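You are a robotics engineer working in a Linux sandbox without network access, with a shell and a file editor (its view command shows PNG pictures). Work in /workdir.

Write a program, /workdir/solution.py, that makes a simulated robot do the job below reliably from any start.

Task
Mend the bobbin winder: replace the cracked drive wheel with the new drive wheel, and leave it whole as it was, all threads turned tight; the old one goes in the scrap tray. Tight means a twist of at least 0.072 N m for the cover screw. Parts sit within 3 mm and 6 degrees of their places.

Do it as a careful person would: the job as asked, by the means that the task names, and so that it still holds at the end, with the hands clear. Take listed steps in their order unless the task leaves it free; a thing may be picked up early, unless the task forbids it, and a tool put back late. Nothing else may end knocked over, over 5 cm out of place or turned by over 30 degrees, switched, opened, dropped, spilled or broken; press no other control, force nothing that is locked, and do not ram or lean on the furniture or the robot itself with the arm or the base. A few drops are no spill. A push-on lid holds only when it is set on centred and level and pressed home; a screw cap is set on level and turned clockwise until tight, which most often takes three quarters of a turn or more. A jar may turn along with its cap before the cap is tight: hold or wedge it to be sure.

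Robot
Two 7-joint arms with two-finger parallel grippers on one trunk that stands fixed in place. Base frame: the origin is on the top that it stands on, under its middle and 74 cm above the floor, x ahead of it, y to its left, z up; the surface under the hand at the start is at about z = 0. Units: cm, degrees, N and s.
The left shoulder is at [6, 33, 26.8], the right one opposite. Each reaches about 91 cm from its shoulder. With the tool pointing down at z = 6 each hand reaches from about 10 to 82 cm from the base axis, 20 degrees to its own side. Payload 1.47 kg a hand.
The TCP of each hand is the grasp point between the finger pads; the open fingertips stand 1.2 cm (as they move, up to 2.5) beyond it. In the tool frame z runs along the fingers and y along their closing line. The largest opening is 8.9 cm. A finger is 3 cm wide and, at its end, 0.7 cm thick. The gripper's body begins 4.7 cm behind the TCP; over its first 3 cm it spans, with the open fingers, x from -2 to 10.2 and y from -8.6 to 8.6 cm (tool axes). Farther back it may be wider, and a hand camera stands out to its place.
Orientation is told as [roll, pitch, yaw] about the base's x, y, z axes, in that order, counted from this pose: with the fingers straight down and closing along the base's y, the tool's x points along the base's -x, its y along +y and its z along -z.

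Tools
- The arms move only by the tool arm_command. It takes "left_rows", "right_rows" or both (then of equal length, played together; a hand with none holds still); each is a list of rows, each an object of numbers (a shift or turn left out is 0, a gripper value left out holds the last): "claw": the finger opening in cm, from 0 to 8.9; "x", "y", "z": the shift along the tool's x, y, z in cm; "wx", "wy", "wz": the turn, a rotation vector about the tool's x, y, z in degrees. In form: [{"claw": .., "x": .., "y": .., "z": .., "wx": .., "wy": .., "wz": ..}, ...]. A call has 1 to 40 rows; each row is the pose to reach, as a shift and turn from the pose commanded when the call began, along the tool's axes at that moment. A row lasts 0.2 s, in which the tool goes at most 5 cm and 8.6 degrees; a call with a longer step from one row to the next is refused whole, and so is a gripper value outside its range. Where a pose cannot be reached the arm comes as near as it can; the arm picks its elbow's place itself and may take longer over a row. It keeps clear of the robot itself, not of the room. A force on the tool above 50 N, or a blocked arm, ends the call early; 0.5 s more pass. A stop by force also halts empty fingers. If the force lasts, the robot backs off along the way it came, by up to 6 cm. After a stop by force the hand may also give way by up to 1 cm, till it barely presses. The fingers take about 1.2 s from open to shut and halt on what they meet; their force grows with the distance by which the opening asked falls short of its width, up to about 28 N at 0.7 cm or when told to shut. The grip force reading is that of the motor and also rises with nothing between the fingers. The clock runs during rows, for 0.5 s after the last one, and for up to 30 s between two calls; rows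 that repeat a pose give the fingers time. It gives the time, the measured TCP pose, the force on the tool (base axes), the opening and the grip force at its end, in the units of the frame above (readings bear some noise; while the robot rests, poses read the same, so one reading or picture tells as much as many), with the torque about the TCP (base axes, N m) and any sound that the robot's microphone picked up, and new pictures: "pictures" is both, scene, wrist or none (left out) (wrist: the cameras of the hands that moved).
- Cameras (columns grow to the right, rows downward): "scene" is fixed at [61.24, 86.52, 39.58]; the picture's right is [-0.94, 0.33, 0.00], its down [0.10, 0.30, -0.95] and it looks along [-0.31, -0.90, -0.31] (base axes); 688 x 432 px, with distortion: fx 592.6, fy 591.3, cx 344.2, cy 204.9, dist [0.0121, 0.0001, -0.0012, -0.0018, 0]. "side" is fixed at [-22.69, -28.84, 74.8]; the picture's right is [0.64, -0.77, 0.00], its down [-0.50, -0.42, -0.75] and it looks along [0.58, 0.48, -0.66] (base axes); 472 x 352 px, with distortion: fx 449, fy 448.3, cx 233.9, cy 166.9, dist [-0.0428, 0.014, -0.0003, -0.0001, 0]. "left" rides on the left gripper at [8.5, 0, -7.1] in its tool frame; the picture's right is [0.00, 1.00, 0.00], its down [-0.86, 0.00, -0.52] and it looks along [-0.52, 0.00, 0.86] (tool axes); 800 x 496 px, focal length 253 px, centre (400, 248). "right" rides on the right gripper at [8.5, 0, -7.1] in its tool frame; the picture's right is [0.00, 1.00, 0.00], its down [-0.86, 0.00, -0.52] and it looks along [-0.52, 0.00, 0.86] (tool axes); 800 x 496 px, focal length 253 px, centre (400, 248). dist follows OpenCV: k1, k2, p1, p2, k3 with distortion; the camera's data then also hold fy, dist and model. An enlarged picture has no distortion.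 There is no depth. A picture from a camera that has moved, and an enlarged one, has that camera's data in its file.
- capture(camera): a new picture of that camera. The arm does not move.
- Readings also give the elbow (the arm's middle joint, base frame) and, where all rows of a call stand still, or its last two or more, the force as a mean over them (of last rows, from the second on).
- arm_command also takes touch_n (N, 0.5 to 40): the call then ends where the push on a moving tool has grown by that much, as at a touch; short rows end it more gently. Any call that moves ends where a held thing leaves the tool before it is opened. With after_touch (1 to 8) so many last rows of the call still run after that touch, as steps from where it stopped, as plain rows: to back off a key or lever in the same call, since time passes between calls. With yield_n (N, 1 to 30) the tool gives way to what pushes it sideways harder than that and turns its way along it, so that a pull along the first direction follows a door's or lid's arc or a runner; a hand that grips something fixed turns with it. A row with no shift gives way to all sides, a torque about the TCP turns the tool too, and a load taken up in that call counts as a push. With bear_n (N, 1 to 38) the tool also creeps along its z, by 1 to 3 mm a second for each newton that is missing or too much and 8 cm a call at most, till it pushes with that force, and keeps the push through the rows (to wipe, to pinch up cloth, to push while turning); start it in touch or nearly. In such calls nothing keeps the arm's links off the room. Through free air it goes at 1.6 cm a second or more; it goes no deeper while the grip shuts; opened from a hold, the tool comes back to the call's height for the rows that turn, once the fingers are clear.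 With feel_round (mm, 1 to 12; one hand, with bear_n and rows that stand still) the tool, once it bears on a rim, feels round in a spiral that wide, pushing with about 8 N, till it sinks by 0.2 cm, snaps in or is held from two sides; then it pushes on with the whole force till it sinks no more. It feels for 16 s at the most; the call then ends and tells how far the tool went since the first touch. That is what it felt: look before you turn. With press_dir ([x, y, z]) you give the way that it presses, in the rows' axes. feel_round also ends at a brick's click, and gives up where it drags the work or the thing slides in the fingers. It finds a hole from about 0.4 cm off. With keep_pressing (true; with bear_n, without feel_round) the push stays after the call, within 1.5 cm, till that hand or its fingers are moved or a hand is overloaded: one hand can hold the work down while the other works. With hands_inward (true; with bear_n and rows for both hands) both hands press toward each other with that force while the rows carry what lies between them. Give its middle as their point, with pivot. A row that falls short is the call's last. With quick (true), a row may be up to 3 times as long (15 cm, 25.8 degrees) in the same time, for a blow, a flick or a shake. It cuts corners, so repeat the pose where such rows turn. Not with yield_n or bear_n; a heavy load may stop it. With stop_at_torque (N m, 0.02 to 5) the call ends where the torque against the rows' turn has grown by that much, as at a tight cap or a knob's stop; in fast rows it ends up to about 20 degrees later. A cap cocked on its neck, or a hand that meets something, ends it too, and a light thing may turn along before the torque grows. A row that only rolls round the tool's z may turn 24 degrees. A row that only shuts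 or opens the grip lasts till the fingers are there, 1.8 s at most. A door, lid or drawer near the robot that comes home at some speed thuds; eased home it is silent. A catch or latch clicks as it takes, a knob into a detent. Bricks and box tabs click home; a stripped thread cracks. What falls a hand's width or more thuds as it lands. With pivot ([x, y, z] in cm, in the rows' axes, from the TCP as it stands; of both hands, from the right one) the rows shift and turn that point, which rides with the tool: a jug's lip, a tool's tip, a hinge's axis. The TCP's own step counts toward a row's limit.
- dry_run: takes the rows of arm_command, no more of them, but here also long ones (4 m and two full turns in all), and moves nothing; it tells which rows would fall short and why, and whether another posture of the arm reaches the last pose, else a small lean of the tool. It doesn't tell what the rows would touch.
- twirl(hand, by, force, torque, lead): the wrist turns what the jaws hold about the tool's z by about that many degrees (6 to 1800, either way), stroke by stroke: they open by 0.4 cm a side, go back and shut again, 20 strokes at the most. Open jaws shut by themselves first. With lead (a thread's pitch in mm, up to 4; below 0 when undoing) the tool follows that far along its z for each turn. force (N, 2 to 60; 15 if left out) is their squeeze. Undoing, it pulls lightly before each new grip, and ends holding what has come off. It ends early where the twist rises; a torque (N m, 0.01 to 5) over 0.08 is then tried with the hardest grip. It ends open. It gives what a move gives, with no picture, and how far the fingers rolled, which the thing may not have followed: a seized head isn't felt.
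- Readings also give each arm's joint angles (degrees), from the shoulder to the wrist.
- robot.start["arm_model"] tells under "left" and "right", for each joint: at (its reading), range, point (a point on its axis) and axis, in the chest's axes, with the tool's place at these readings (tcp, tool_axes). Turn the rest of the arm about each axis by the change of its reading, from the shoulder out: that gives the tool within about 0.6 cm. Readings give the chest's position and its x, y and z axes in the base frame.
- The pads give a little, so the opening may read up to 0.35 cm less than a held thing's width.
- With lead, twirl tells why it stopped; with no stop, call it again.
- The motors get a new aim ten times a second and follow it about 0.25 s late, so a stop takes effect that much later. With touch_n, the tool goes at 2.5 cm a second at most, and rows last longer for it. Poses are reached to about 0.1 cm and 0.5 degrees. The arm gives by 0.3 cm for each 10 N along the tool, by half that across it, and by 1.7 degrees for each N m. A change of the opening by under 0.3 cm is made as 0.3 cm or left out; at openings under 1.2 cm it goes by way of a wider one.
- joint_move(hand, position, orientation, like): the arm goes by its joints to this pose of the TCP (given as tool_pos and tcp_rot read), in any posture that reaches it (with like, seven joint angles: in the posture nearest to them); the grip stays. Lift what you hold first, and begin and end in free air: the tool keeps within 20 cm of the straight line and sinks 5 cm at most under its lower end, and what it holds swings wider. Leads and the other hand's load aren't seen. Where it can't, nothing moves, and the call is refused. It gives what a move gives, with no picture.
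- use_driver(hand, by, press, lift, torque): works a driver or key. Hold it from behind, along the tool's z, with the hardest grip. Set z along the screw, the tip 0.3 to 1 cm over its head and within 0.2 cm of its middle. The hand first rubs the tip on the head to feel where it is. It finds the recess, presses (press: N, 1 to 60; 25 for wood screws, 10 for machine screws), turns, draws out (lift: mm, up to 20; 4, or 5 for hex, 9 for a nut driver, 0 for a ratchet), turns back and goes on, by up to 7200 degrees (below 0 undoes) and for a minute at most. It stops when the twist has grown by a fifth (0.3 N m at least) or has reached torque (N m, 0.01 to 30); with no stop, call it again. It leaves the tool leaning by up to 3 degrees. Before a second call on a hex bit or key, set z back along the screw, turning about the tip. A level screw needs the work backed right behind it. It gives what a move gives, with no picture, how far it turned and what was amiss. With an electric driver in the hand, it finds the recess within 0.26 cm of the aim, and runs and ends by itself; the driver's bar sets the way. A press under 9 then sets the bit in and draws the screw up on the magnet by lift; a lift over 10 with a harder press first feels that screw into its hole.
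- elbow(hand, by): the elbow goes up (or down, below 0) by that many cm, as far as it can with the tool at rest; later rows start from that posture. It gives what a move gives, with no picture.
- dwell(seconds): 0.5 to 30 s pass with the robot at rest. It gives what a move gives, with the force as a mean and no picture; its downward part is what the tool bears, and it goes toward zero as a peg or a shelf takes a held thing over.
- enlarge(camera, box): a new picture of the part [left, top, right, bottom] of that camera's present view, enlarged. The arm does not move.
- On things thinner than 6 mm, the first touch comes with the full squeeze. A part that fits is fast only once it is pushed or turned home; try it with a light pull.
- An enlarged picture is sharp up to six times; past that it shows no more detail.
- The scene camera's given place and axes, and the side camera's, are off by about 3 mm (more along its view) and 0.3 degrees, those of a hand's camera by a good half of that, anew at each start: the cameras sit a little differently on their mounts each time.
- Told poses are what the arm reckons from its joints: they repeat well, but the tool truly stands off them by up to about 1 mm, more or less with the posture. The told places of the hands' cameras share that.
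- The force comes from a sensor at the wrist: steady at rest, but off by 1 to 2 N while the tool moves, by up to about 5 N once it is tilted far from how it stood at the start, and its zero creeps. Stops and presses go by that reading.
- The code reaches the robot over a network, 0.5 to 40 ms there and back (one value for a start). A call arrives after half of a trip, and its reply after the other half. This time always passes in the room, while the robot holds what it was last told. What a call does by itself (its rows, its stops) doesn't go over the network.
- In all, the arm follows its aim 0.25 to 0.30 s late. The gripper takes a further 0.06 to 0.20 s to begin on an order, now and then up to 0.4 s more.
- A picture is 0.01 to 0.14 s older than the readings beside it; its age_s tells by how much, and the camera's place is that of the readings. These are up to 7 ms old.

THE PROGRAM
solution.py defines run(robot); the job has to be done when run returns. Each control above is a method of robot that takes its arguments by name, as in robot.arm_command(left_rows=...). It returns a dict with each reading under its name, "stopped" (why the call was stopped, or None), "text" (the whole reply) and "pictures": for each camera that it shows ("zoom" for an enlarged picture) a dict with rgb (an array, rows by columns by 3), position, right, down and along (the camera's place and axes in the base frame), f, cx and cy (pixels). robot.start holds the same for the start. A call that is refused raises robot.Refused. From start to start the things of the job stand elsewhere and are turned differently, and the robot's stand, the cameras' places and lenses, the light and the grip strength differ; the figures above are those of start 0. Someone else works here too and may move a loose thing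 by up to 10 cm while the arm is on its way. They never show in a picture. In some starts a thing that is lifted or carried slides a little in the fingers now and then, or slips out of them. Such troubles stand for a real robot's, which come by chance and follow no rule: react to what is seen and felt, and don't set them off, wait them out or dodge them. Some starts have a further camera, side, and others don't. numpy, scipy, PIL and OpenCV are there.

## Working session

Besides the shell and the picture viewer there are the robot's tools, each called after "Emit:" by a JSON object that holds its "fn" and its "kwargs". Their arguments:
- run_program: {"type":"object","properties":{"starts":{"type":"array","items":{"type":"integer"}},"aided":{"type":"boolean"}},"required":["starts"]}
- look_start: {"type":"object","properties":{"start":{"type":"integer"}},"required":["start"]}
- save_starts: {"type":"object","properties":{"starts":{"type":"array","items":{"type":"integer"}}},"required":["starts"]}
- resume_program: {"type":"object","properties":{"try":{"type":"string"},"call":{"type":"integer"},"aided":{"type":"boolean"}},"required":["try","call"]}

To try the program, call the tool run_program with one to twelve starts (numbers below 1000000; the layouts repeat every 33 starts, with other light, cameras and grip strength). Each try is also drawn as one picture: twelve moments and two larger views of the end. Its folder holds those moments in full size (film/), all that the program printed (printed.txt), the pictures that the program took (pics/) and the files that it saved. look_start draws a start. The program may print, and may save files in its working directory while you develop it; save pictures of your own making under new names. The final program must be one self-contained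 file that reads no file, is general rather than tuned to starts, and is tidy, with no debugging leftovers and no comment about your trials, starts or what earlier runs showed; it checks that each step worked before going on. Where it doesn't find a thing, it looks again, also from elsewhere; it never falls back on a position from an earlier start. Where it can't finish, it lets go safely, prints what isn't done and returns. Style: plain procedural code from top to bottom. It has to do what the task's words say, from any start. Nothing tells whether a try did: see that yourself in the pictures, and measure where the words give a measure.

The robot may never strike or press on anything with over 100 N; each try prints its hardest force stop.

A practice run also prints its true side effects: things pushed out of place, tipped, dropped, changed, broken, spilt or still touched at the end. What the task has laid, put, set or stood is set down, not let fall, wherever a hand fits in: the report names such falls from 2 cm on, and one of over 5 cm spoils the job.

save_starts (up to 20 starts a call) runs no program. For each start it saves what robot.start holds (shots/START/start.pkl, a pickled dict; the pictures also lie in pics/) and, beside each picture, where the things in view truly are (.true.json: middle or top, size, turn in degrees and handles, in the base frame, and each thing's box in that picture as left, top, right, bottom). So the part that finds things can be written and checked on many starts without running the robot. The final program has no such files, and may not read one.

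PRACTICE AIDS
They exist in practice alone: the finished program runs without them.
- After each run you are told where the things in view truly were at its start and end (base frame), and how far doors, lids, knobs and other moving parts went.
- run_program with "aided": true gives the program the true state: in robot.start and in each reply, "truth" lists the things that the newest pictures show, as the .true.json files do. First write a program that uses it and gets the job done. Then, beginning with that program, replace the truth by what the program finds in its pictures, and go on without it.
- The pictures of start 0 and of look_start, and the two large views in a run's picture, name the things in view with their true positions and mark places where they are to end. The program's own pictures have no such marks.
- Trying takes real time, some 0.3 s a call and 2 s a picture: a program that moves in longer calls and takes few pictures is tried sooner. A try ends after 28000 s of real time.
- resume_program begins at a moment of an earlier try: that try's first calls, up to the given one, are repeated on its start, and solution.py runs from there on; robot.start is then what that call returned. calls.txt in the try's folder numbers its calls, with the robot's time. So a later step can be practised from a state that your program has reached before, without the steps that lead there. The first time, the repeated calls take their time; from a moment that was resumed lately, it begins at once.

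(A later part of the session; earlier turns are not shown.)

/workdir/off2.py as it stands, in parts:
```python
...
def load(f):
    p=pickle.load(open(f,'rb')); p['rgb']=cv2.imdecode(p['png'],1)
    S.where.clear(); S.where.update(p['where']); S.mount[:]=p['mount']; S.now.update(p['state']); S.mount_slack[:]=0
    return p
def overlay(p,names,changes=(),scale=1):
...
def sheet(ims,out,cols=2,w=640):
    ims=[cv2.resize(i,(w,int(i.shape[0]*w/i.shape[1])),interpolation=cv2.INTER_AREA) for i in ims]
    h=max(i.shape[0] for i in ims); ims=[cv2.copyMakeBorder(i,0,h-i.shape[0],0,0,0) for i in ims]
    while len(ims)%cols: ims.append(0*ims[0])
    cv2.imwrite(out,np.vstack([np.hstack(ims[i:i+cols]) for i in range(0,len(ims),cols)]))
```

```bash
cd /workdir && cat src/p3.py
```

```text
# ---------------------------------------------------------------- room for the hands

def hand_points(opening):
    """Points all over the fingers, and points all over the rest of a hand, in the tool frame."""
    def fill(*boxes):
        lines = [[np.linspace(a, b, int((b - a) / 1.5) + 2) for a, b in box] for box in boxes]
        return np.vstack([np.stack(np.meshgrid(*axes), -1).reshape(-1, 3) for axes in lines])
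    y = opening / 2
    return (fill([(-1.5, 1.5), (-y - 0.9, y + 0.9), (-1, fingertip(opening))],
                 [(-2, 2), (-y - 3.5, y + 3.5), (-4.7, -2)]),
            fill([(-2.5, 2.5), (-7, 7), (-7.7, -4.7)], [(2, 10.2), (-3, 3), (-9, -4.7)],
                 [(-5.5, 5.5), (-5.5, 5.5), (-9.4, -8)], [(-5.5, 5.5), (-5.5, 5.5), (-25, -24)]))


def room(points, but=()):
    """How far each point is from the things on the table, the named ones left out."""
    least = np.full(points.shape[:-1], 99.0)
    for name in where:
        if name in BULK and name not in but and name != in_hand():
            at, axes = pose_of(name)
            local = (points - at) @ axes
            for middle, half, height in BULK[name]:
                over = local[..., 2] - height
                if name == 'leaflet':
                    over = np.maximum(over, 0.5 * local[..., 2] - 0.866 * local[..., 1])
                least = np.minimum(least, np.maximum(box_distance(local, middle, half), over))
    return least


def carried(points, poses):
    return np.array([at + points @ axes.T for at, axes in poses])


def has_room(pose, opening, working_on):
    """Whether a hand fits at this pose; its fingers may come close to what they work on."""
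    tips, body = (carried(points, [pose]) for points in hand_points(opening))
    near = [name for name in family(working_on) if name != 'pins']
    return room(tips, near).min() > 0.3 and min(room(body).min(), body[..., 2].min()) > 0.8


def free_spots(radius):
    """Empty places on the table for a thing of this radius, the handiest first."""
    spindle = pose_of('winder')[0]
    places = grid(spindle, 44, 1.0)
    green = plan(views, 'table', places)
    for name in where:
        if where[name][0] == 'table' and name in GRIP:
            green[np.linalg.norm(places - pose_of(name)[0], axis=-1) < 4] = 1
    margin = np.minimum(cv2.distanceTransform(np.uint8(green > 0.4), cv2.DIST_L2, 5), room(places)) - radius
    out = np.linalg.norm(places - BASE['right'], axis=-1)
    cost = (np.linalg.norm(places - spindle, axis=-1) + 3 * np.maximum(7 - margin, 0)
            + 3 * np.maximum(np.abs(out - 40) - 13, 0) + 3 * np.maximum(24 - np.linalg.norm(places, axis=-1), 0)
            + 3 * np.maximum(30 - np.linalg.norm(places - BASE['left'], axis=-1), 0))
    spots = []
    for k in np.argsort(cost, axis=None):
        spot = places.reshape(-1, 3)[k]
        if margin.flat[k] > 2.5 and all(span(spot, other) > 6 for other in spots):
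            spots.append(spot)
            if len(spots) == 4:
                break
    return spots


# ---------------------------------------------------------------- moving the hands

def call(control, **arguments):
    now.update(getattr(now['robot'], control)(**arguments))


def force(hand='right'):
    return np.array(now[hand + '_ft_force'], float)


def steps(start, poses, shift=4.8, swing=8.4):
    """The poses, with more between them so that no step is too long."""
    out = []
    for at, axes in poses:
        line, w = at - start[0], rotvec(start[1].T @ axes)
        n = int(np.ceil(max(1, np.linalg.norm(line) / shift, np.linalg.norm(w) / swing)))
        out += [(start[0] + line * k / n, start[1] @ turn(w * k / n)) for k in range(1, n + 1)]
        start = at, axes
    return out


def as_rows(hand, poses, claw=None):
    rows, w = [], ZERO
    for pose in poses:
        shift, axes = compose(inverse(aim[hand]), pose)
        short = rotvec(axes)
        w = min(short, short - 360 * unit(short + 1e-12), key=lambda v: np.linalg.norm(v - w))
        rows.append(dict(zip(('x', 'y', 'z', 'wx', 'wy', 'wz'), np.round(np.r_[shift, w], 4).tolist())))
        if claw is not None:
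            rows[-1]['claw'] = float(claw)
    return rows


def reachable(*legs):
    """Whether the arms can follow these legs one after another; each is a hand and its poses."""
    stages = [dict(aim)]
    for hand, poses in legs:
        stages += [{**stages[-1], hand: pose} for pose in poses]
    rows = {hand + '_rows': as_rows(hand, [stage[hand] for stage in stages[1:]]) for hand, _ in legs}
    try:
        return 'every row is in reach' in now['robot'].dry_run(**rows)['text']
    except now['robot'].Refused:
        return False


def play(hand, poses, claw=None, **options):
    """Move a hand through the poses. Returns why it was stopped, if it was."""
    for k in range(0, len(poses), 40):
        part = poses[k:k + 40]
        call('arm_command', **{hand + '_rows': as_rows(hand, part, claw)}, **options)
        stopped = now['stopped']
        if not stopped and 'bear_n' not in options and np.linalg.norm(tool_pose(hand)[0] - part[-1][0]) > 1.6:
            stopped = 'the arm fell short'
        follow_aim(hand, part, stopped, 'bear_n' in options)
        name = in_hand()
        if name and hand == 'right' and (now['right_width'] < GRIP[name][0] - 0.7 or 'left the tool' in str(stopped)):
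            attach(name, 'table', (at_height(tool_pose()[0], 0), LEVEL))
            raise Mishap(f'the {name} slipped out of the fingers')
        if stopped:
            return stopped
    return None


def follow_aim(hand, poses, stopped, pressed):
    """Keep track of the commanded pose, from which the next rows will count."""
    at, axes = tool_pose(hand)
    if stopped:
        line = steps(aim[hand], poses, 0.05, 0.5)
        poses = [min(line, key=lambda p: np.linalg.norm(p[0] - at) + 4 * np.linalg.norm(p[1] - axes))]
    off, twist = at - poses[-1][0], rotvec(poses[-1][1].T @ axes)
    if pressed:
        share = 1.0
    elif np.linalg.norm(force(hand)) > 2.5 and not stopped:
        share = 0.0
    elif np.linalg.norm(off) > 0.25 or np.linalg.norm(twist) > 1.2:
        share = 1.0
    else:
        share = 0.0 if stopped else 0.25
    aim[hand] = poses[-1][0] + share * off, poses[-1][1] @ turn(share * twist)


def move(pose, hand='right', shift=4.8, **options):
    """Move a hand along a straight line."""
    return play(hand, steps(aim[hand], [pose], shift), **options)


def set_claw(opening, hand='right'):
    play(hand, [aim[hand]], opening)


def roll_at(hand, at, yaw):
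    """The wrist's roll: 0 when the camera faces away from the arm's base."""
    return wrap(yaw - heading(at - BASE[hand]) - 180)


def present_roll(hand):
    joint = now[hand + '_joint angles'][6] * (1 if hand == 'left' else -1)
    return joint + wrap(roll_at(hand, aim[hand][0], yaw_of(aim[hand][1])) - joint)


def route(hand, goal, then=()):
    """A way to the goal, round the arm's base and just high enough to clear everything.

    Gives None where the arm could not follow that way, and then these further poses.
    """
    def polar(at, axes):
        return np.r_[heading(at - BASE[hand]), span(at, BASE[hand]), roll_at(hand, at, yaw_of(axes)),
                     rotvec(spin(-yaw_of(axes)) @ axes @ DOWN)]
    first, last = polar(*aim[hand]), polar(*goal)
    first[2] = present_roll(hand)
    knots = [first, last]
    if abs(last[2] - first[2]) > 30 or span(aim[hand][0], goal[0]) > 12:
        knots[1:1] = [np.r_[knot[0], 24, knot[2:]] for knot in knots if knot[1] < 22]
    arc = [first]
    for a, b in zip(knots, knots[1:]):
        d = b - a
        n = max(1, np.hypot(np.radians(d[0]) * max(a[1], b[1]), d[1]) / 5.5,
                np.hypot(d[0] + d[2], np.linalg.norm(d[3:])) / 20)
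        arc += list(np.linspace(a, b, int(np.ceil(n)) + 1)[1:])
    arc = [(BASE[hand] + spin(v[0])[:, 0] * v[1], spin(v[0] + v[2] + 180) @ turn(v[3:]) @ DOWN) for v in arc]
    points = np.vstack(hand_points(now[hand + '_width']))
    if hand == 'right' and in_hand():
        at, axes = tool_pose()
        points = np.vstack([points, (outlines([in_hand()], at)[0][::3] - at) @ axes, where[in_hand()][1]])
    ends = aim[hand][0][2], goal[0][2]
    for lowest in np.arange(min(ends), max(*ends, 44) + 1):
        way = [raised(pose, z) for pose, z in zip(arc, np.linspace(*np.maximum(ends, lowest), len(arc)))]
        if room(carried(points, steps(way[0], way, 2.5, 20))).min() > (2.0 if len(way) > 2 else 0.8):
            rise, descent = [way[0]] * 2 * bool(lowest > ends[0]), [way[-1], goal] * bool(lowest > ends[1])
            way = rise + way[1:] + descent
            return way if reachable((hand, way + list(then))) else None
    return None


def travel(goals, hand='right', claw=None):
    """Take a hand through free air to the first of these poses that it can reach."""
    for goal in goals:
        way = route(hand, goal)
        if way:
            stopped = play(hand, steps(aim[hand], way, 6, 21), claw, quick=True)
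            if stopped:
                raise Mishap(f'the {hand} hand was stopped on its way: {stopped}')
            if now[hand + '_elbow'][2] < 46 and goal[0][2] > 7:
                call('elbow', hand=hand, by=30)
            return goal
    raise Mishap(f'the {hand} hand cannot get there')


def stances(at, leans=(0,), yaws=range(0, 360, 20)):
    """Pairs of yaw and lean for the right hand at a place, the easiest first."""
    def effort(stance):
        roll = roll_at('right', at, stance[0])
        return abs(roll) + 0.6 * abs(roll - present_roll('right')) + 25 * abs(stance[1])
    return sorted(((yaw, lean) for yaw in yaws for lean in leans if abs(roll_at('right', at, yaw)) < 165), key=effort)


def pick(options, complaint):
    """The first of the options; after each mishap in this step, the next one, as far as they go."""
    first = list(itertools.islice(options, now['mishaps'] + 1))
    if not first:
        raise Mishap(complaint)
    return first[-1]


def choose(options, goal, opening, working_on, rise):
    """An option whose goal has room for the right hand and can be reached from above."""
    poses = ((option, goal(*option)) for option in options)
    return pick((option for option, pose in poses
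                 if has_room(pose, opening, working_on) and route('right', raised(pose, rise), [pose])),
                f'the hand cannot get at the {working_on}')
```

```bash
cd /workdir && sed -n 1,420p src/p4.py
```

```text
# ---------------------------------------------------------------- looking

def wide_view(hand='right'):
    call('capture', camera=hand)
    return dict(now['pictures'][hand], hand=hand, fingers=fingers(*tool_pose()))


def close_up(names, margin=0.8):
    """An enlarged picture of these things, from the right hand's camera."""
    eye, axes = compose(tool_pose(), (LENS_PLACE, LENS_AXES))
    points = outlines(names, eye)[0]
    points = np.vstack([points + margin * side * axis for axis in axes.T[:2] for side in (-1, 1)])
    size = np.array([800, 496])
    pixels = np.clip(project(dict(eye=eye, axes=axes, f=253.0, middle=size / 2), points), 0, size)
    low, high = pixels.min(0), pixels.max(0)
    half = size / 2 * max(1 / 5, *(high - low) / size)
    middle = np.clip((low + high) / 2, half, size - half)
    call('enlarge', camera='right', box=np.round(np.r_[middle - half, middle + half]).astype(int).tolist())
    return dict(now['pictures']['zoom'], hand='right', fingers=fingers(*tool_pose()))


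def slacks_of(name):
    """How far a thing, and each part on it, may be off the pose that is noted for it."""
    slacks = {name: (0.4, 0.4, 0.02, 0, 0, 3 * (name in HEADINGS))}
    for part in family(name)[1:]:
        if part in SHAPE:
            lean = 2 * (part == 'driver')
            slacks[part] = (0.04, 0.04, 0.2 if part in SCREWS else 0.03, lean, lean, 0.5 * (part == 'cover'))
    return dict(slacks, mount=mount_slack.copy())


def best_fit(picture, slacks, starts, enough=GOOD_MATCH):
    """Fit from one first shift after another, until the edges match well. Returns the share and the changes."""
    best = 0.0, None
    for start in starts:
        changes, shares = fit([picture], slacks, np.array(start, float))
        if shares['all'] > best[0]:
            best = shares['all'], changes
        if best[0] > enough:
            break
    return best


def measure(name, **looser):
    """Measure a thing and the parts on it, if it is about where it is thought to be."""
    slacks = dict(slacks_of(name), **looser)
    share, changes = best_fit(close_up(slacks), slacks, [ZERO, (0.5, 0, 0), (-0.5, 0, 0), (0, 0.5, 0), (0, -0.5, 0)])
    if share > FAIR_MATCH:
        adopt(changes)
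    return share > FAIR_MATCH


def spot(name, pictures, middle, reach):
    """Find a thing by its colours, near the middle."""
    score, pose = max((search([picture], name, middle, reach) for picture in pictures), key=lambda hit: hit[0])
    if score > 0.2:
        attach(name, 'table', pose)
    return score > 0.2


def locate(name):
    """Measure a thing from where the hand is, or else look around for it."""
    if name in SHAPE and measure(name):
        return True
    return spot(name, [wide_view()], pose_of(name)[0], 16) and (name not in SHAPE or measure(name))


def lookout(azimuth, out, roll=0.0, height=40.0, hand='right'):
    return BASE[hand] + spin(azimuth)[:, 0] * out + height * UP, attitude(azimuth + 180 + roll, 12)


def hunt(name):
    """Look for a thing from high up: first around its last place, then all over the table."""
    at = pose_of(name)[0]
    azimuth, out = heading(at - BASE['right']), np.clip(span(at, BASE['right']), 26, 60)
    nearby = [(azimuth, out, roll, 28) for roll in (0, -80, 80)]
    for view in nearby + LOOKOUTS:
        if route('right', lookout(*view)):
            travel([lookout(*view)])
            if spot(name, [wide_view()], at, 25 if view in nearby else 60):
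                return
    raise Mishap(f'the {name} is nowhere to be seen')


def approach(target, goal, options, opening, rise, back=0.0):
    """Choose how to get at the target, go over it and measure it. Returns the chosen option."""
    for _ in range(5):
        option = choose(options(), goal, opening, target, rise)
        before, (at, axes) = pose_of(target)[0], raised(goal(*option), rise)
        arm = at + back * spin(yaw_of(axes))[:, 0] - before
        travel(((before + spin(angle) @ arm, spin(angle) @ axes) for angle in (0, 45, -45, 90, -90, 135, -135)),
               claw=None if in_hand() else opening)
        if not locate(target):
            hunt(target)
        elif span(before, pose_of(target)[0]) < 1.2 and has_room(goal(*option), opening, target):
            return option
    raise Mishap(f'cannot get a good look at the {target}')


def check_hold():
    """Measure how the held thing sits in the fingers."""
    name = in_hand()
    picture, yaw = close_up([name]), 1.5 * (name == 'cover')
    shifts = [(x, 0, z) for x in (0, 0.4, -0.4) for z in (0, -0.25, 0.25, -0.55, 0.55, 1.0)]
    share, changes = best_fit(picture, {name: (0.6, 0.15, 0.6, 0.7, 6, yaw)}, shifts, 0.88)
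    if name != 'driver':
        firm = best_fit(picture, {name: (0.2, 0.15, 0.03, 0.7, 1.5, yaw)}, [ZERO])
        share, changes = firm if firm[0] > share - 0.06 else (share, changes)
    if share < FAIR_MATCH:
        raise Mishap(f'cannot see how the {name} sits in the fingers')
    adopt(changes)


def survey():
    """Find everything on the table, and move the left hand out of the way."""
    for hand in BASE:
        aim[hand] = tool_pose(hand)
        move(raised(aim[hand], max(0, 34 - aim[hand][0][2])), hand)
    azimuth = max(-42, heading(aim['left'][0] - BASE['left']))
    travel((lookout(azimuth, out, hand='left') for out in (32, 36, 28)), 'left')
    views[:] = [wide_view('left')]
    wanted = ['winder', 'tray', 'stand', 'new wheel']
    for view in LOOKOUTS:
        if wanted and route('right', lookout(*view)):
            travel([lookout(*view)])
            views.append(wide_view())
            wanted = [name for name in wanted if not spot(name, views[-2:], (28, -10), 50)]
    if wanted:
        raise Mishap('cannot see the ' + ' or the '.join(wanted))
    find_leaflet()
    where['driver'] = 'stand', SEAT['driver'] * UP, LEVEL
    where['pins'] = 'winder', ZERO, LEVEL
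    for name in ('old wheel', 'cover', 'collar', 'bobbin'):
        where[name] = 'winder', SEAT[name] * UP, LEVEL
    for name, x in SCREWS.items():
        where[name] = 'winder', np.array([x, 0, HEAD_TIGHT]), LEVEL
    rest_left()


def find_leaflet():
    """Find the leaflet; the wall runs close behind it, along the table like the screwdriver's stand."""
    first = [dict(now['robot'].start['pictures'][hand], hand=hand) for hand in BASE]
    score, (at, axes) = search(views + first, 'leaflet', (30, -10), 50)
    if score < 0.15:
        raise Mishap('cannot see where the leaflet stands')
    attach('leaflet', 'table', (at, axes))
    along = spin(square_to('stand', heading(axes[:, 0])))
    corners = [at + axes @ [x, 19.3, 0] for x in (-21, 21)]
    attach('wall', 'table', (max(corners, key=lambda corner: corner @ along[:, 1]), along))


def rest_left():
    """Take the left hand to where it is least in the way."""
    def crowding(pose):
        return sum(max(0, 33 - span(pose[0], pose_of(name)[0])) for name in ('winder', 'tray', 'new wheel'))
    rests = [lookout(azimuth, 30, 0, 42, 'left') for azimuth in range(-50, 61, 10)]
    travel(sorted((pose for pose in rests if has_room(pose, 12, 'winder')), key=crowding), 'left', 0)


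def calibrate():
    """Learn how the right camera sits on its mount, by looking at the winder from three sides."""
    def goal(yaw, lean):
        return at_height(pose_of('winder')[0], 18), attitude(yaw, lean)
    middle, _ = approach('winder', goal, lambda: stances(pose_of('winder')[0]), 8.8, 0)
    slacks = slacks_of('winder')
    pictures = [close_up(slacks)]
    for side in (1, -1):
        travel(goal(middle + side * angle, 0) for angle in (115, 90, 60, 30, 0))
        pictures.append(close_up(slacks))
    changes, shares = fit(pictures, slacks)
    if shares['all'] < FAIR_MATCH:
        raise Mishap('the winder does not look the same from all sides')
    adopt(changes)
    mount_slack[:] = 0


# ---------------------------------------------------------------- taking and putting

def upright(axes):
    """The lean of these axes, without their yaw."""
    return axes @ spin(-heading(axes[:, 0]))


def yaws_on(name, *angles):
    """Yaws of the hand at these angles to a thing's length, either way round."""
    return [heading(pose_of(name)[1][:, 0]) + half + angle for half in (0, 180) for angle in angles]


def square_to(name, yaw):
    return min(yaws_on(name, 0), key=lambda other: abs(wrap(other - yaw)))


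def grasp_pose(name, yaw, lean=0.0):
    at, axes = pose_of(name)
    width, height, _ = GRIP[name]
    tool = upright(axes) @ attitude(square_to(name, yaw) if name == 'cover' else yaw, lean)
    point = np.array([-0.7 * np.sign(lean), 0, fingertip(width)])
    return at + axes[:, 2] * (height + 0.8 * abs(np.sin(np.radians(lean)))) - tool @ point, tool


def carry_pose(at, yaw, lean=0.0):
    """The tool's pose that brings the foot of the held thing to this place."""
    foot = at + 2.2 * abs(np.sin(np.radians(lean))) * UP, spin(yaw) @ turn([0, lean, 0])
    return compose(foot, inverse(where[in_hand()][1:]))


def grip(name, pose):
    """Come down round a thing from above and take hold of it."""
    width, height, _ = GRIP[name]
    over = BULK[name][0][2] - height + 0.6
    travel([raised(pose, over + 2.5)])
    if move(raised(pose, over)) or move(pose, shift=0.5, touch_n=5):
        raise Mishap(f'the fingers met something on the way to the {name}')
    set_claw(0)
    if abs(now['right_width'] - width) > 0.4:
        raise Mishap(f'the fingers did not close on the {name}')
    at, axes = pose_of(name)
    attach(name, 'hand', (at, upright(axes) @ spin(yaw_of(tool_pose()[1]))))


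def let_go(name, support, pose):
    attach(name, support, pose)
    set_claw(GRIP[name][2])
    move(raised(aim['right'], BULK[name][0][2] - GRIP[name][1] + 1.2 + 2 * (support == 'winder')))


def take(name):
    """Pick a thing up, from the winder, from the stand or from the table."""
    support = where[name][0]
    target = support if support in ('winder', 'stand') else name

    def options():
        at = pose_of(name)[0]
        if name in ('cover', 'driver'):
            return stances(at, (0,), yaws_on(name, 0) if name == 'cover' else yaws_on(name, 0, 90))
        if support == 'winder':
            return stances(at, (0,), yaws_on(support, 0, -25, 25)) if 'wheel' in name else stances(at)
        return stances(at, (0, -12, 12, -22, 22, -32))

    def goal(yaw, lean):
        return grasp_pose(name, yaw, lean)
    yaw, lean = approach(target, goal, options, GRIP[name][2], 6.5 if name in ('bobbin', 'collar') else 8.0)
    pose = pose_of(name)
    grip(name, goal(yaw, lean))
    clear = {'winder': SPINDLE_TIP, 'stand': STAND_TOP}.get(support, 1.0) + 1.2
    if move(raised(aim['right'], clear - pose[0][2]), shift=0.5, touch_n=9):
        move(goal(yaw, lean))
        let_go(name, support, pose)
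        raise Mishap(f'the {name} does not come free')
    if name == 'cover':
        for part, x in SCREWS.items():
            where[part] = 'cover', np.array([x, 0, HEAD_TIGHT - SEAT['cover']]), LEVEL
    if lean:
        park(name)
        take(name)


def set_down(name, pose, support, floor):
    travel([raised(pose, 2.2)])
    move(raised(pose, -0.5), shift=0.25, touch_n=3)
    at, axes = pose_of(name)
    let_go(name, support, (at_height(at, floor), spin(heading(axes[:, 0]))))


def park(name):
    """Set the held thing down on a free part of the table."""
    options = [(at, *stance) for at in free_spots(6.0 if name == 'cover' else 2.2) for stance in stances(at)[:5]]
    option = choose(options, carry_pose, GRIP[name][2], name, 5.0)
    set_down(name, carry_pose(*option), 'table', 0.0)


def scrap(name):
    """Lay the held thing in the middle of the scrap tray."""
    def goal(yaw, lean):
        return carry_pose(at_height(pose_of('tray')[0], TRAY_FLOOR), yaw, lean)
    option = approach('tray', goal, lambda: stances(pose_of('tray')[0], (0, -12, 12, -22, 22)), GRIP[name][2], 14.0)
    set_down(name, goal(*option), 'tray', TRAY_FLOOR)


def feel_in(goal, slack):
    """Lower the held thing to within the slack of its goal; where it catches, try a little to the side."""
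    pose, caught_at, probes = goal, np.inf, []
    while move(pose, shift=0.15, touch_n=3) and aim['right'][0][2] > goal[0][2] + slack:
        z = aim['right'][0][2]
        if z < caught_at - 0.8:
            caught_at, probes = z, [pose[0] + offset for offset in PROBES]
        if not probes:
            raise Mishap(f'the {in_hand()} does not go into its place')
        pose = probes.pop(0), goal[1]
        move((at_height(pose[0], z + 0.5), goal[1]))
    return pose


def lower_cover(goal):
    return feel_in(goal, 0.75)


def seat(name):
    """Put the held part onto the spindle, or the screwdriver into its stand."""
    support, top = ('stand', STAND_TOP) if name == 'driver' else ('winder', SPINDLE_TIP)

    def options():
        angles = {'cover': (0,), 'new wheel': (0, -25, 25)}.get(name, range(0, 180, 20))
        return stances(pose_of(support)[0], (0,), yaws_on(support, *angles))

    def goal(yaw, _):
        return carry_pose(at_height(pose_of(support)[0], SEAT[name]), square_to(support, yaw) if name == 'cover' else yaw)
    entry = top - SEAT[name]
    option = approach(support, goal, options, GRIP[name][2], entry + 4, {'cover': 9, 'new wheel': 2.5}.get(name, 0))
    travel([raised(goal(*option), entry + 2.5)])
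    check_hold()
    move(raised(goal(*option), entry + 1))
    pose = lower_cover(goal(*option)) if name == 'cover' else feel_in(goal(*option), 1.2)
    move(raised(pose, -0.3), shift=0.2, touch_n=7)
    at, axes = pose_of(name)
    if at[2] - SEAT[name] > (1.0 if name in ('collar', 'driver') else 0.35):
        raise Mishap(f'the {name} does not go down to its seat')
    let_go(name, support, (at_height(pose_of(support)[0], at[2] if name == 'collar' else SEAT[name]),
                           pose_of(support)[1] if name == 'cover' else spin(heading(axes[:, 0]))))
    if name == 'cover':
        for part, x in SCREWS.items():
            where[part] = 'winder', np.array([x, 0, HEAD_FREE]), LEVEL


# ---------------------------------------------------------------- the collar

def way_to_hold(angle, yaw):
    """Poses of the leaning left hand, from beside the winder till its shut fingers are on the cover."""
    at, axes = pose_of('winder')
    tool = attitude(yaw, -45)
    hold = at + axes @ spin(angle) @ [4.3, 0, 8.4] - tool @ [1.5, 0, fingertip(0)]
    return [(hold + spin(yaw) @ [-back, 0, up], tool) for back, up in ((8, 5), (4, 3.5), (0, 1.5), (0, 0))]


def pull_plans():
    """Ways for the left hand to hold the winder down that leave the right hand room to pull.

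    Each is the left hand's way, the right hand's stance, and where the right hand waits meanwhile.
    """
    at, axes = pose_of('winder')
    holds = [(angle, veer, heading(axes[:, 0]) + angle + veer + 180)
             for angle in (28, -28, 152, -152) for veer in (0, -20, 20, -40, 40, -55, 55)]

    def effort(hold):
        _, veer, yaw = hold
        return abs(abs(roll_at('left', at, yaw)) - 135) + 0.5 * abs(roll_at('right', at, yaw + 180)) + 1.2 * abs(veer)
    for angle, _, yaw in sorted(holds, key=effort):
        way = way_to_hold(angle, yaw)
        left = all(has_room(pose, 0, 'winder') for pose in way) and route('left', way[0], way[1:])
        for stance in stances(at, (0,), yaw + np.arange(140, 221, 10)) if left else ():
            pose = grasp_pose('collar', *stance)
            left_tips = (carried(hand_points(0)[0], way[3:]) - pose[0]) @ pose[1]
            right = (box_distance(left_tips, ROUND, (1.5, 3.3)).min() > 0.45 and has_room(pose, 4.8, 'winder')
                     and route('right', raised(pose, 10), [pose]))
            if right and reachable(('left', left + way[1:]), ('right', right + [pose])):
                yield way, stance, aim['right']
            elif right and reachable(('right', right), ('left', left + way[1:]), ('right', [pose])):
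                yield way, stance, right[-1]


def pull_collar():
    """Pull the collar off the spindle while the left hand holds the winder down."""
    def goal(yaw, lean):
        return grasp_pose('collar', yaw, lean)
    azimuth = heading(pose_of('winder')[0] - BASE['right'])
    travel(lookout(azimuth - aside, 36, 0, 28) for aside in (60, 45, 30))
    way, stance, waiting = pick(pull_plans(), 'the left hand cannot get at the winder to hold it down')
    travel([waiting], claw=GRIP['collar'][2])
    travel(way[:1], 'left')
    try:
        if play('left', steps(aim['left'], way[1:3])):
            raise Mishap('the left hand was stopped on its way to the winder')
        move(raised(way[3], -0.6), 'left', 0.3, touch_n=4)
        play('left', [aim['left']] * 10, bear_n=30, keep_pressing=True, press_dir=(-UP @ way[3][1]).tolist())
        if np.linalg.norm(tool_pose('left')[0] - way[3][0]) > 0.8 or force('left')[2] < 20:
            raise Mishap('the left hand does not bear on the cover')
        grip('collar', goal(*approach('winder', goal, lambda: [stance], GRIP['collar'][2], 10.0)))
        move(raised(aim['right'], 3.8), shift=0.25)
        if pose_of('collar')[0][2] < SPINDLE_TIP:
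            raise Mishap('the collar does not come off')
        move(raised(aim['right'], 6))
    finally:
        move(raised(aim['left'], 2.5), 'left')
        play('left', steps(aim['left'], way[1::-1]))
    travel([waiting])
    rest_left()


def press_collar():
    """Press the collar home with the fingertips."""
    def goal(yaw, lean):
        return at_height(pose_of('winder')[0], pose_of('collar')[0][2] + 0.89 + fingertip(1.2)), attitude(yaw, lean)
    option = approach('winder', goal, lambda: stances(pose_of('winder')[0]), 1.3, 6.0)
    move(raised(goal(*option), 0.4))
    play('right', [aim['right']] * 14, bear_n=38)
    move(raised(goal(*option), 6.0), claw=4.8)
    where['collar'] = 'winder', SEAT['collar'] * UP, LEVEL
    if not measure('winder', collar=(0.01, 0.01, 0.4, 0, 0, 0)) or where['collar'][1][2] > SEAT['collar'] + 0.15:
        raise Mishap('the collar is not home')


# ---------------------------------------------------------------- the screws

def tip_height():
    return pose_of('driver')[0][2]


def twist():
    return now['right_wrist_torque'][2] - now['twist at rest']


def turning(at, z, first, last, step):
    """Poses that turn the screwdriver about its own axis."""
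    n = int(np.ceil(abs(last - first) / step))
    return [tip_pose(at, z, yaw) for yaw in np.linspace(first, last, n + 1)[1:]]


def set_on(name):
    """Bring the screwdriver's tip over a screw. Returns the yaws between which it can be turned."""
    def goal(yaw, _):
```

```bash
cd /workdir && sed -n 420,1000p src/p4.py
```

```text
    def goal(yaw, _):
        return carry_pose(pose_of(name)[0], yaw)

    def options():
        at = pose_of(name)[0]
        return sorted(stances(at), key=lambda stance: abs(roll_at('right', at, stance[0])))
    yaw, _ = approach('winder', goal, options, GRIP['driver'][2], 3.5)
    call('elbow', hand='right', by=30)
    check_hold()
    at = pose_of(name)[0]
    travel([raised(goal(yaw, 0), 1.2)])
    now['twist at rest'] = now['right_wrist_torque'][2]
    low, high = (next((angle for angle in (150, 135, 105, 75, 45, 15)
                       if reachable(('right', turning(at, at[2], yaw, yaw + side * angle, 15)))), 0) for side in (-1, 1))
    sweep = min(270, (low + high) // 90 * 90)
    if not sweep:
        raise Mishap(f'the wrist cannot turn at the {name}')
    middle = yaw + np.clip(0, sweep / 2 - low, high - sweep / 2)
    return yaw, middle - sweep / 2, middle + sweep / 2


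def tip_pose(at, z, yaw):
    return carry_pose(at_height(at, z), yaw)


def ease_off(at, z, yaw):
    """Turn back until the twist is gone, because a twisted bit sticks in the screw. Returns the new yaw."""
    for _ in range(12):
        if abs(twist()) < 0.035:
            break
        yaw += 3 * np.sign(twist())
        play('right', [tip_pose(at, z - 0.3, yaw)])
    return yaw


def stroke(at, z, yaw, first, last, step, **options):
    """Lift the tip, turn back to the first yaw, press the tip into the screw and turn it to the last."""
    yaw = ease_off(at, z, yaw)
    if play('right', [tip_pose(at, z + 0.8, yaw)] * 2 + turning(at, z + 0.8, yaw, first, 23), quick=True):
        raise Mishap('the screwdriver caught on something')
    down = [tip_pose(at, z + 0.2, first), tip_pose(at, z - 0.33, first)]
    return play('right', down + turning(at, z - 0.33, first, last, step), quick=True, **options)


def draw_out(name, at, z, yaw):
    """Take the screwdriver off a screw. Returns whether the screw's head is up, going by where the tip was."""
    pressed = tool_pose()
    move(tip_pose(at, z + 0.1, ease_off(at, z, yaw)))
    if move(raised(aim['right'], 3.5), shift=0.5, touch_n=6):
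        raise Mishap(f'the screwdriver sticks in the {name}')
    check_hold()
    top = compose(pressed, where['driver'][1:])[0][2] + RECESS - pose_of('winder')[0][2]
    is_up = top > (HEAD_TIGHT + HEAD_FREE) / 2
    where[name] = 'winder', np.array([SCREWS[name], 0, HEAD_FREE if is_up else HEAD_TIGHT]), LEVEL
    return is_up


def undo(name):
    """Turn a screw out until it rises no more."""
    yaw, low, high = set_on(name)
    at = pose_of(name)[0]
    heights = [at[2] - RECESS]
    for count in range(1, int(10.5 * 360 / (high - low))):
        stroke(at, heights[-1] + PITCH / 2, yaw, low, high, 23)
        heights.append(tip_height())
        yaw = high
        if count * (high - low) > 7.4 * 360 and heights[-1] - heights[-3] < 0.06:
            break
    if not draw_out(name, at, heights[-1], yaw):
        raise Mishap(f'the {name} has not come out')


def tighten(name):
    """Turn a screw in, and then on in small steps until it is tight."""
    yaw, low, high = set_on(name)
    at = pose_of(name)[0]
    z = at[2] - RECESS
    for count in range(1, int(13 * 360 / (high - low))):
        near = count * (high - low) > 5.3 * 360 or now['mishaps']
        stopped = stroke(at, z - PITCH / 2, yaw, high, low, 8 if near else 23, stop_at_torque=0.08)
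        yaw = yaw_of(aim['right'][1] @ where['driver'][2] @ DOWN)
        yaw = (low + high) / 2 + wrap(yaw - (low + high) / 2)
        z = z if stopped else tip_height()
        for _ in range(15 if stopped or twist() > 0.05 else 0):
            if twist() > TIGHT or yaw < low - 10:
                break
            yaw -= 3
            play('right', [tip_pose(at, z - 0.4, yaw)])
        if twist() > TIGHT:
            break
    tight = twist() > TIGHT
    if draw_out(name, at, z, yaw) or not tight:
        raise Mishap(f'the {name} has not gone tight')


# ---------------------------------------------------------------- the job

def get(name):
    """Have this thing in the hand."""
    if name == 'collar' and where[name][0] == 'winder':
        pull_collar()
    elif in_hand() != name:
        take(name)


def recover():
    """After a mishap: get the right hand clear, and take a fresh hold of what it has."""
    name = in_hand()
    if not name:
        set_claw(min(8.8, now['right_width'] + 3))
    move(raised(aim['right'], 5.0), touch_n=10)
    if name and name != 'driver':
        park(name)
    if 'pins' in where and aim['left'][0][2] < 30:
        travel(lookout(azimuth, 36, 0, 28) for azimuth in (0, -20, 20, -40))
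        rest_left()


def attempt(thing, action, part=None):
    """Take a thing and do something with it; after a mishap, try again."""
    for count in range(TRIES):
        now['mishaps'] = count
        try:
            if thing:
                get(thing)
            return action(*filter(None, [part or thing]))
        except Mishap as mishap:
            if count == TRIES - 1:
                raise
            print(f'Trying again: {mishap}.')
            try:
                recover()
            except Mishap as another:
                print(f'Also, {another}.')


STEPS = [
    ('find the things', None, survey),
    ('measure the winder', None, calibrate),
    ('take the bobbin off', 'bobbin', park),
    ('pull the collar off', 'collar', park),
    ('undo the first screw', 'driver', undo, 'first screw'),
    ('undo the second screw', 'driver', undo, 'second screw'),
    ('stand the screwdriver aside', 'driver', seat),
    ('take the cover off', 'cover', park),
    ('lay the cracked wheel in the scrap tray', 'old wheel', scrap),
    ('fit the new wheel', 'new wheel', seat),
    ('put the cover on', 'cover', seat),
    ('tighten the first screw', 'driver', tighten, 'first screw'),
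    ('tighten the second screw', 'driver', tighten, 'second screw'),
    ('put the screwdriver back', 'driver', seat),
    ('put the collar on', 'collar', seat),
    ('press the collar home', None, press_collar),
    ('put the bobbin on', 'bobbin', seat),
]


def run(robot):
    now.update(robot.start, robot=robot)
    for k, (_, *step) in enumerate(STEPS):
        try:
            attempt(*step)
        except Mishap as mishap:
            print(f'Stopped: {mishap}. Not done:', '; '.join(later[0] for later in STEPS[k:]) + '.')
            return
    move(raised(aim['right'], 8.0))
    print('The bobbin winder is mended.')
```

```bash
cd /workdir && cat dev.py && cat off2.py && cat build.sh lg.sh ed.py && cat exp2.py && ls runs | tail -30
```

```text
# ================================================================ development layer
import pickle as _pk, time as _time, traceback as _tb
np.set_printoptions(precision=2, suppress=True, linewidth=220)
_log = open('log.txt', 'w'); _n = [0]; _calls = [0]
def L(*a):
    print('%6.1f #%d' % (now.get('time_s', 0), _calls[0]), *a, file=_log); _log.flush()
def _truth(names=None):
    return [(t['name'][-9:], t.get('centre'), t['yaw'], t.get('tilt')) for t in now.get('truth') or [] if 'centre' in t and (not names or any(n in t['name'] for n in names))]
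_call = call
def call(control, **a):
    _call(control, **a); _calls[0] += 1
    if control == 'arm_command':
        h = 'left' if 'left_rows' in a else 'right'
        extra = [l for l in now['text'].split('\n') if not l.startswith(('left', 'right', 'chest', 'time', 'stopped', 'taken'))]
        L('   ', h[0], len(a[h + '_rows']), {k: v for k, v in a.items() if 'rows' not in k and k != 'press_dir'} or '', now[h + '_tool_pos'], now[h + '_tcp_rot'], 'F', now[h + '_ft_force'], 'T', now[h + '_wrist_torque'][2], 'w', now[h + '_width'], 'el', round(now[h + '_elbow'][2]), 'J7', round(now[h + '_joint angles'][6]),
          ('held', pose_of(in_hand())[0]) if in_hand() else '', (now['stopped'] or '').replace('the force on the tool changed by as much as was asked; the commanded', 'TOUCH#').split('#')[0][:150], extra or '')
    elif control == 'elbow': L('    elbow', now[a['hand'] + '_elbow'])
_follow = follow_aim
def follow_aim(hand, poses, stopped, pressed):
    at, axes = tool_pose(hand); _follow(hand, poses, stopped, pressed)
    if not stopped and (np.linalg.norm(at - poses[-1][0]) > .15 and np.linalg.norm(force(hand)) < 2.5): L('        OFF', at - poses[-1][0], rotvec(poses[-1][1].T @ axes))
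_reach = reachable
class _Robot:
    def __init__(s, r): s.r = r; s.last = ''
    def __getattr__(s, k): return getattr(s.r, k)
    def dry_run(s, **a):
        try: out = s.r.dry_run(**a); s.last = out['text']; return out
        except s.r.Refused as e: s.last = 'REFUSED ' + str(e); raise
def reachable(*legs):
    ok = _reach(*legs); _calls[0] += 1
    if not ok:
        t = ' '.join(now['robot'].last.split()); t = t[t.find('('):][:90] if '(' in t else t[:150]
        L('      unreachable', [(h[0], len(p)) for h, p in legs], legs[0][1][-1][0], round(yaw_of(legs[0][1][-1][1])), t)
    return ok
def _store(p, tag):
    if 'id' not in p:
        _n[0] += 1; p['id'] = '%03d_%s' % (_n[0], tag.replace(' ', '_'))
        q = {k: v for k, v in p.items() if k not in ('tone', 'colours', 'rgb')}
        q.update(png=cv2.imencode('.png', p['rgb'])[1], where=dict(where), mount=mount.copy(), state={k: v for k, v in now.items() if k.startswith(('right', 'left'))}, truth=now.get('truth'))
        _pk.dump(q, open(p['id'] + '.pkl', 'wb'))
    return p['id']
_fit = fit
def fit(pictures, slacks, *a, **k):
    ids = [_store(p, list(slacks)[0]) for p in pictures]
    c, s = _fit(pictures, slacks, *a, **k)
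    L('  fit', ids[-1], *(a or ''), {n: round(float(v), 2) for n, v in s.items()}, *[(n, v[:6 if np.abs(v[3:]).max() > .01 else 3]) for n, v in c.items() if np.abs(v).max() > .02])
    _pk.dump((slacks, c), open(ids[-1] + '.fit%d' % (slacks[list(slacks)[0]][2] > .5), 'wb'))
    return c, s
_search = search
def search(pictures, name, *a, **k):
    ids = [_store(p, 'wide') for p in pictures]; s, pose = _search(pictures, name, *a, **k)
    L('  search', name, ids[-1], round(s, 2), pose[0], round(heading(pose[1][:, 0]))); return s, pose
_measure = measure
def measure(name, **k):
    ok = _measure(name, **k)
    L('  measured', name, ok, pose_of(name)[0], round(heading(pose_of(name)[1][:, 0]), 1), [round(float(where[s][1][2]), 2) for s in SCREWS], _truth(['cover', 'collar', 'bobbin', 'wheel'] if name == 'winder' else [name.split()[-1]])); return ok
_attempt = attempt
_marks = []
def attempt(*step):
    L('STEP', step[0], step[1].__name__, step[2:]); _marks.append(round(now['time_s']))
    if STOP_AT and len(_marks) > STOP_AT: raise Mishap('(dev stop)')
    _pk.dump(dict(where=dict(where), mount=mount.copy(), aim=dict(aim), step=len(_marks) - 1), open('step%02d.state' % (len(_marks) - 1), 'wb'))
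    return _attempt(*step)
_recover = recover
def recover():
    L('MISHAP', _tb.format_exc().splitlines()[-1])
    now['robot'].capture(camera='scene'); _calls[0] += 1
    now['truth'] = now['robot'].capture(camera='right').get('truth'); _calls[0] += 1
    L('   truth', _truth()); print('  t', now['time_s'], 'step', len(_marks) - 1); _recover()
_run = run
def run(robot):
    t0 = _time.process_time()
    try: _run(_Robot(robot))
    except Exception: L(_tb.format_exc()); print(_tb.format_exc()[-500:])
    L('END', _marks); print('t', now['time_s'], 'cpu', round(_time.process_time() - t0))
STOP_AT = 0
def resume(folder, step):
    global STEPS
    import glob
    st = _pk.load(open('/workdir/runs/%s/step%02d.state' % (folder, step), 'rb'))
    where.update(st['where']); mount[:] = st['mount']; aim.update(st['aim']); mount_slack[:] = 0
    for f in sorted(glob.glob('/workdir/runs/%s/00[1-5]_wide.pkl' % folder)):
        p = _pk.load(open(f, 'rb')); p['rgb'] = cv2.imdecode(p['png'], 1); views.append(p)
    _marks.extend([0] * step); STEPS = STEPS[step:]
"""offline helpers for the dev layer's pkl files"""
import pickle, cv2, numpy as np, importlib.util, os, sys, glob
src=''.join(open(f'/workdir/src/p{i}.py').read() for i in (1,2,3,4))
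import types; S=types.ModuleType('S'); exec(compile(src,'S','exec'),S.__dict__)
np.set_printoptions(precision=2, suppress=True, linewidth=200)
def load(f):
    p=pickle.load(open(f,'rb')); p['rgb']=cv2.imdecode(p['png'],1)
    S.where.clear(); S.where.update(p['where']); S.mount[:]=p['mount']; S.now.update(p['state']); S.mount_slack[:]=0
    return p
def overlay(p,names,changes=(),scale=1):
    im=cv2.resize(p['rgb'][...,::-1].copy(),None,fx=scale,fy=scale,interpolation=cv2.INTER_CUBIC)
    cam=S.camera(p); names=[n for n in names if n in S.SHAPE]
    if names:
        pts,_,_=S.outlines(names,cam['eye'],changes)
        solids=[s for n in S.where if n in S.SHAPE for s in S.SHAPE[n](*S.pose_of(n,changes))]
        ok=S.visible(solids+p['fingers'],pts,cam)
        for x,y in S.project(cam,pts[ok]): cv2.circle(im,(int(round((x+.5)*scale-.5)),int(round((y+.5)*scale-.5))),1,(255,0,255),-1)
    return im
def truth(p,key): return [t for t in p.get('truth') or [] if key in t['name'] and 'centre' in t]
def sheet(ims,out,cols=2,w=640):
    ims=[cv2.resize(i,(w,int(i.shape[0]*w/i.shape[1])),interpolation=cv2.INTER_AREA) for i in ims]
    h=max(i.shape[0] for i in ims); ims=[cv2.copyMakeBorder(i,0,h-i.shape[0],0,0,0) for i in ims]
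    while len(ims)%cols: ims.append(0*ims[0])
    cv2.imwrite(out,np.vstack([np.hstack(ims[i:i+cols]) for i in range(0,len(ims),cols)]))
#!/bin/bash
# ./build.sh [dev [extra python]]
cd /workdir; cat src/p1.py src/p2.py src/p3.py src/p4.py > solution.py
if [ -n "$1" ]; then cat dev.py >> solution.py; echo "$2" >> solution.py; fi
python3 -m py_compile solution.py && wc -l solution.py
#!/bin/bash
# lg.sh run_start from_time to_time [width]
awk -v a=$2 -v b=$3 '$1+0>=a && $1+0<=b' runs/$1/log.txt | grep -v ' OFF ' | sed -e "s/{'quick': True}/Q/; s/array//g; s/'//g; s/  */ /g; s/, / /g; s/\[ /[/g; s/first screw/s1/g; s/second screw/s2/g; s/(right hand): //" | cut -c1-${4:-190}
def sub(f,*pairs):
    s=open(f).read()
    for a,b in zip(pairs[::2],pairs[1::2]):
        assert s.count(a)==1,(f,s.count(a),a)
        s=s.replace(a,b)
    open(f,'w').write(s)
def func(f,name,new):
    import re
    s=open(f).read(); i=s.index('\ndef '+name+'(')+1
    m=re.search(r'\n\n\n(?=\S)|\n\n\n\Z',s[i:]); j=i+m.start() if m else len(s)
    open(f,'w').write(s[:i]+new.strip('\n')+s[j:] if new else s[:i]+s[j+3:])
def lower_cover(goal):
    def tr(): return [(t['centre'], t['tilt']) for t in now['truth'] if 'cover' in t['name'] and 'centre' in t]
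    def align():
        for part in SCREWS: where[part] = ('cover', *where[part][1:])
        slacks = {'winder': (0.15, 0.15, 0.01, 0, 0, 0.5), 'cover': (0.05, 0.05, 0.02, 0.3, 0.5, 0.5), **{s: (0.07, 0.07, 0.01, 0, 0, 0) for s in SCREWS}}
        share, changes = best_fit(close_up(['cover', *SCREWS]), slacks, [ZERO]); return changes
    pose = feel_in(raised(goal, 1.25), 0.3)
    adopt(align())
    w = pose_of('winder'); yaw = square_to('winder', yaw_of(goal[1]))
    def at(dx, dy, z): return carry_pose(at_height(w[0] + w[1] @ [dx, dy, 0], z), yaw)
    def rel(): return [((pose_of(s)[0] - w[0]) @ w[1]) for s in ('cover', *SCREWS)]
    for dx, dy in [(0, 0), (.1, 0), (-.1, 0), (0, .1), (0, -.1), (.16, 0), (-.16, 0), (0, .16), (0, -.16), (0, 0)]:
        move(at(dx, dy, 7.0)); move(at(dx, dy, 6.7), shift=0.15); align(); L('EXP up', dx, dy, rel(), tr())
        r = move(at(dx, dy, 6.18), shift=0.1, touch_n=3); align(); L('EXP dn', dx, dy, rel(), tr(), force(), r)
        if move(at(dx, dy, 6.7), shift=0.1, touch_n=3): L('EXP stuck'); raise ValueError
    for z in (6.12, 6.06, 6.0, 5.94, 5.88, 5.8, 5.6):
        r = move(at(0, 0, z), shift=0.1, touch_n=3); align(); L('EXP z', z, rel(), tr(), force(), r)
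        r = move(at(0, 0, 6.5), shift=0.1, touch_n=3); align(); L('EXP lifted', rel(), tr(), force(), r)
        if r: break
    raise ValueError
resume('025_start0', 10)
013_start32
013_start5
013_start8
014_start0
015_start0
016_start0
017_start0
018_start0
019_start0
020_start0
021_start0
022_start0
023_start0
023_start15
023_start2
023_start8
024_start13
024_start14
024_start15
024_start2
024_start24
024_start27
024_start50
024_start8
025_start0
025_start2
025_start50
025_start8
026_start0
027_start0
```

View /workdir/start0/pics/000_scene.png

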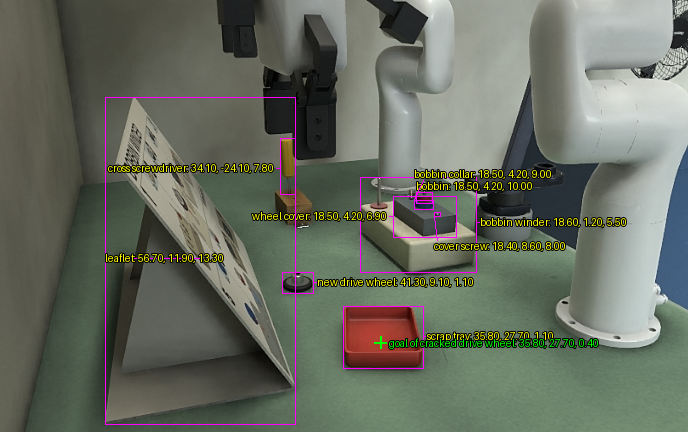

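```bash
cd /workdir && ls runs/025_start0 | grep -v fit | head -70 | tr '\n' ' '; ls runs/027_start0 | grep -v fit | tr '\n' ' '; cat > t1.py <<'E'
from off2 import *
ims=[]
for f in ['runs/025_start0/006_winder.pkl','runs/025_start8/006_winder.pkl']+sorted(glob.glob('runs/027_start0/*_winder.pkl'))[:2]:
    p=load(f); ims.append(overlay(p,['winder','cover']))
sheet(ims,'v/a.png',2,700)
E
python3 t1.py
```

```text
001_wide.pkl 002_wide.pkl 003_wide.pkl 004_wide.pkl 005_winder.pkl 006_winder.pkl 007_winder.pkl 008_winder.pkl 009_winder.pkl 010_winder.pkl 011_stand.pkl 012_winder.pkl 013_driver.pkl 014_winder.pkl 015_winder.pkl 016_driver.pkl 017_winder.pkl 018_stand.pkl 019_driver.pkl 020_winder.pkl 021_winder.pkl 022_wide.pkl 023_new_wheel.pkl 024_winder.pkl 025_new_wheel.pkl 026_cover.pkl 027_winder.pkl 028_cover.pkl 029_stand.pkl 030_winder.pkl 031_driver.pkl 032_winder.pkl 033_winder.pkl 034_driver.pkl 035_winder.pkl 036_stand.pkl 037_driver.pkl 038_stand.pkl 039_driver.pkl 040_collar.pkl 041_winder.pkl 042_collar.pkl 043_winder.pkl 044_winder.pkl 045_bobbin.pkl 046_winder.pkl 047_bobbin.pkl calls.txt film film.png log.txt pics printed.txt solution.py step00.state step01.state step02.state step03.state step04.state step05.state step06.state step07.state step08.state step09.state step10.state step11.state step12.state step13.state step14.state step15.state calls.txt film film.png log.txt printed.txt solution.py step10.state 
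```

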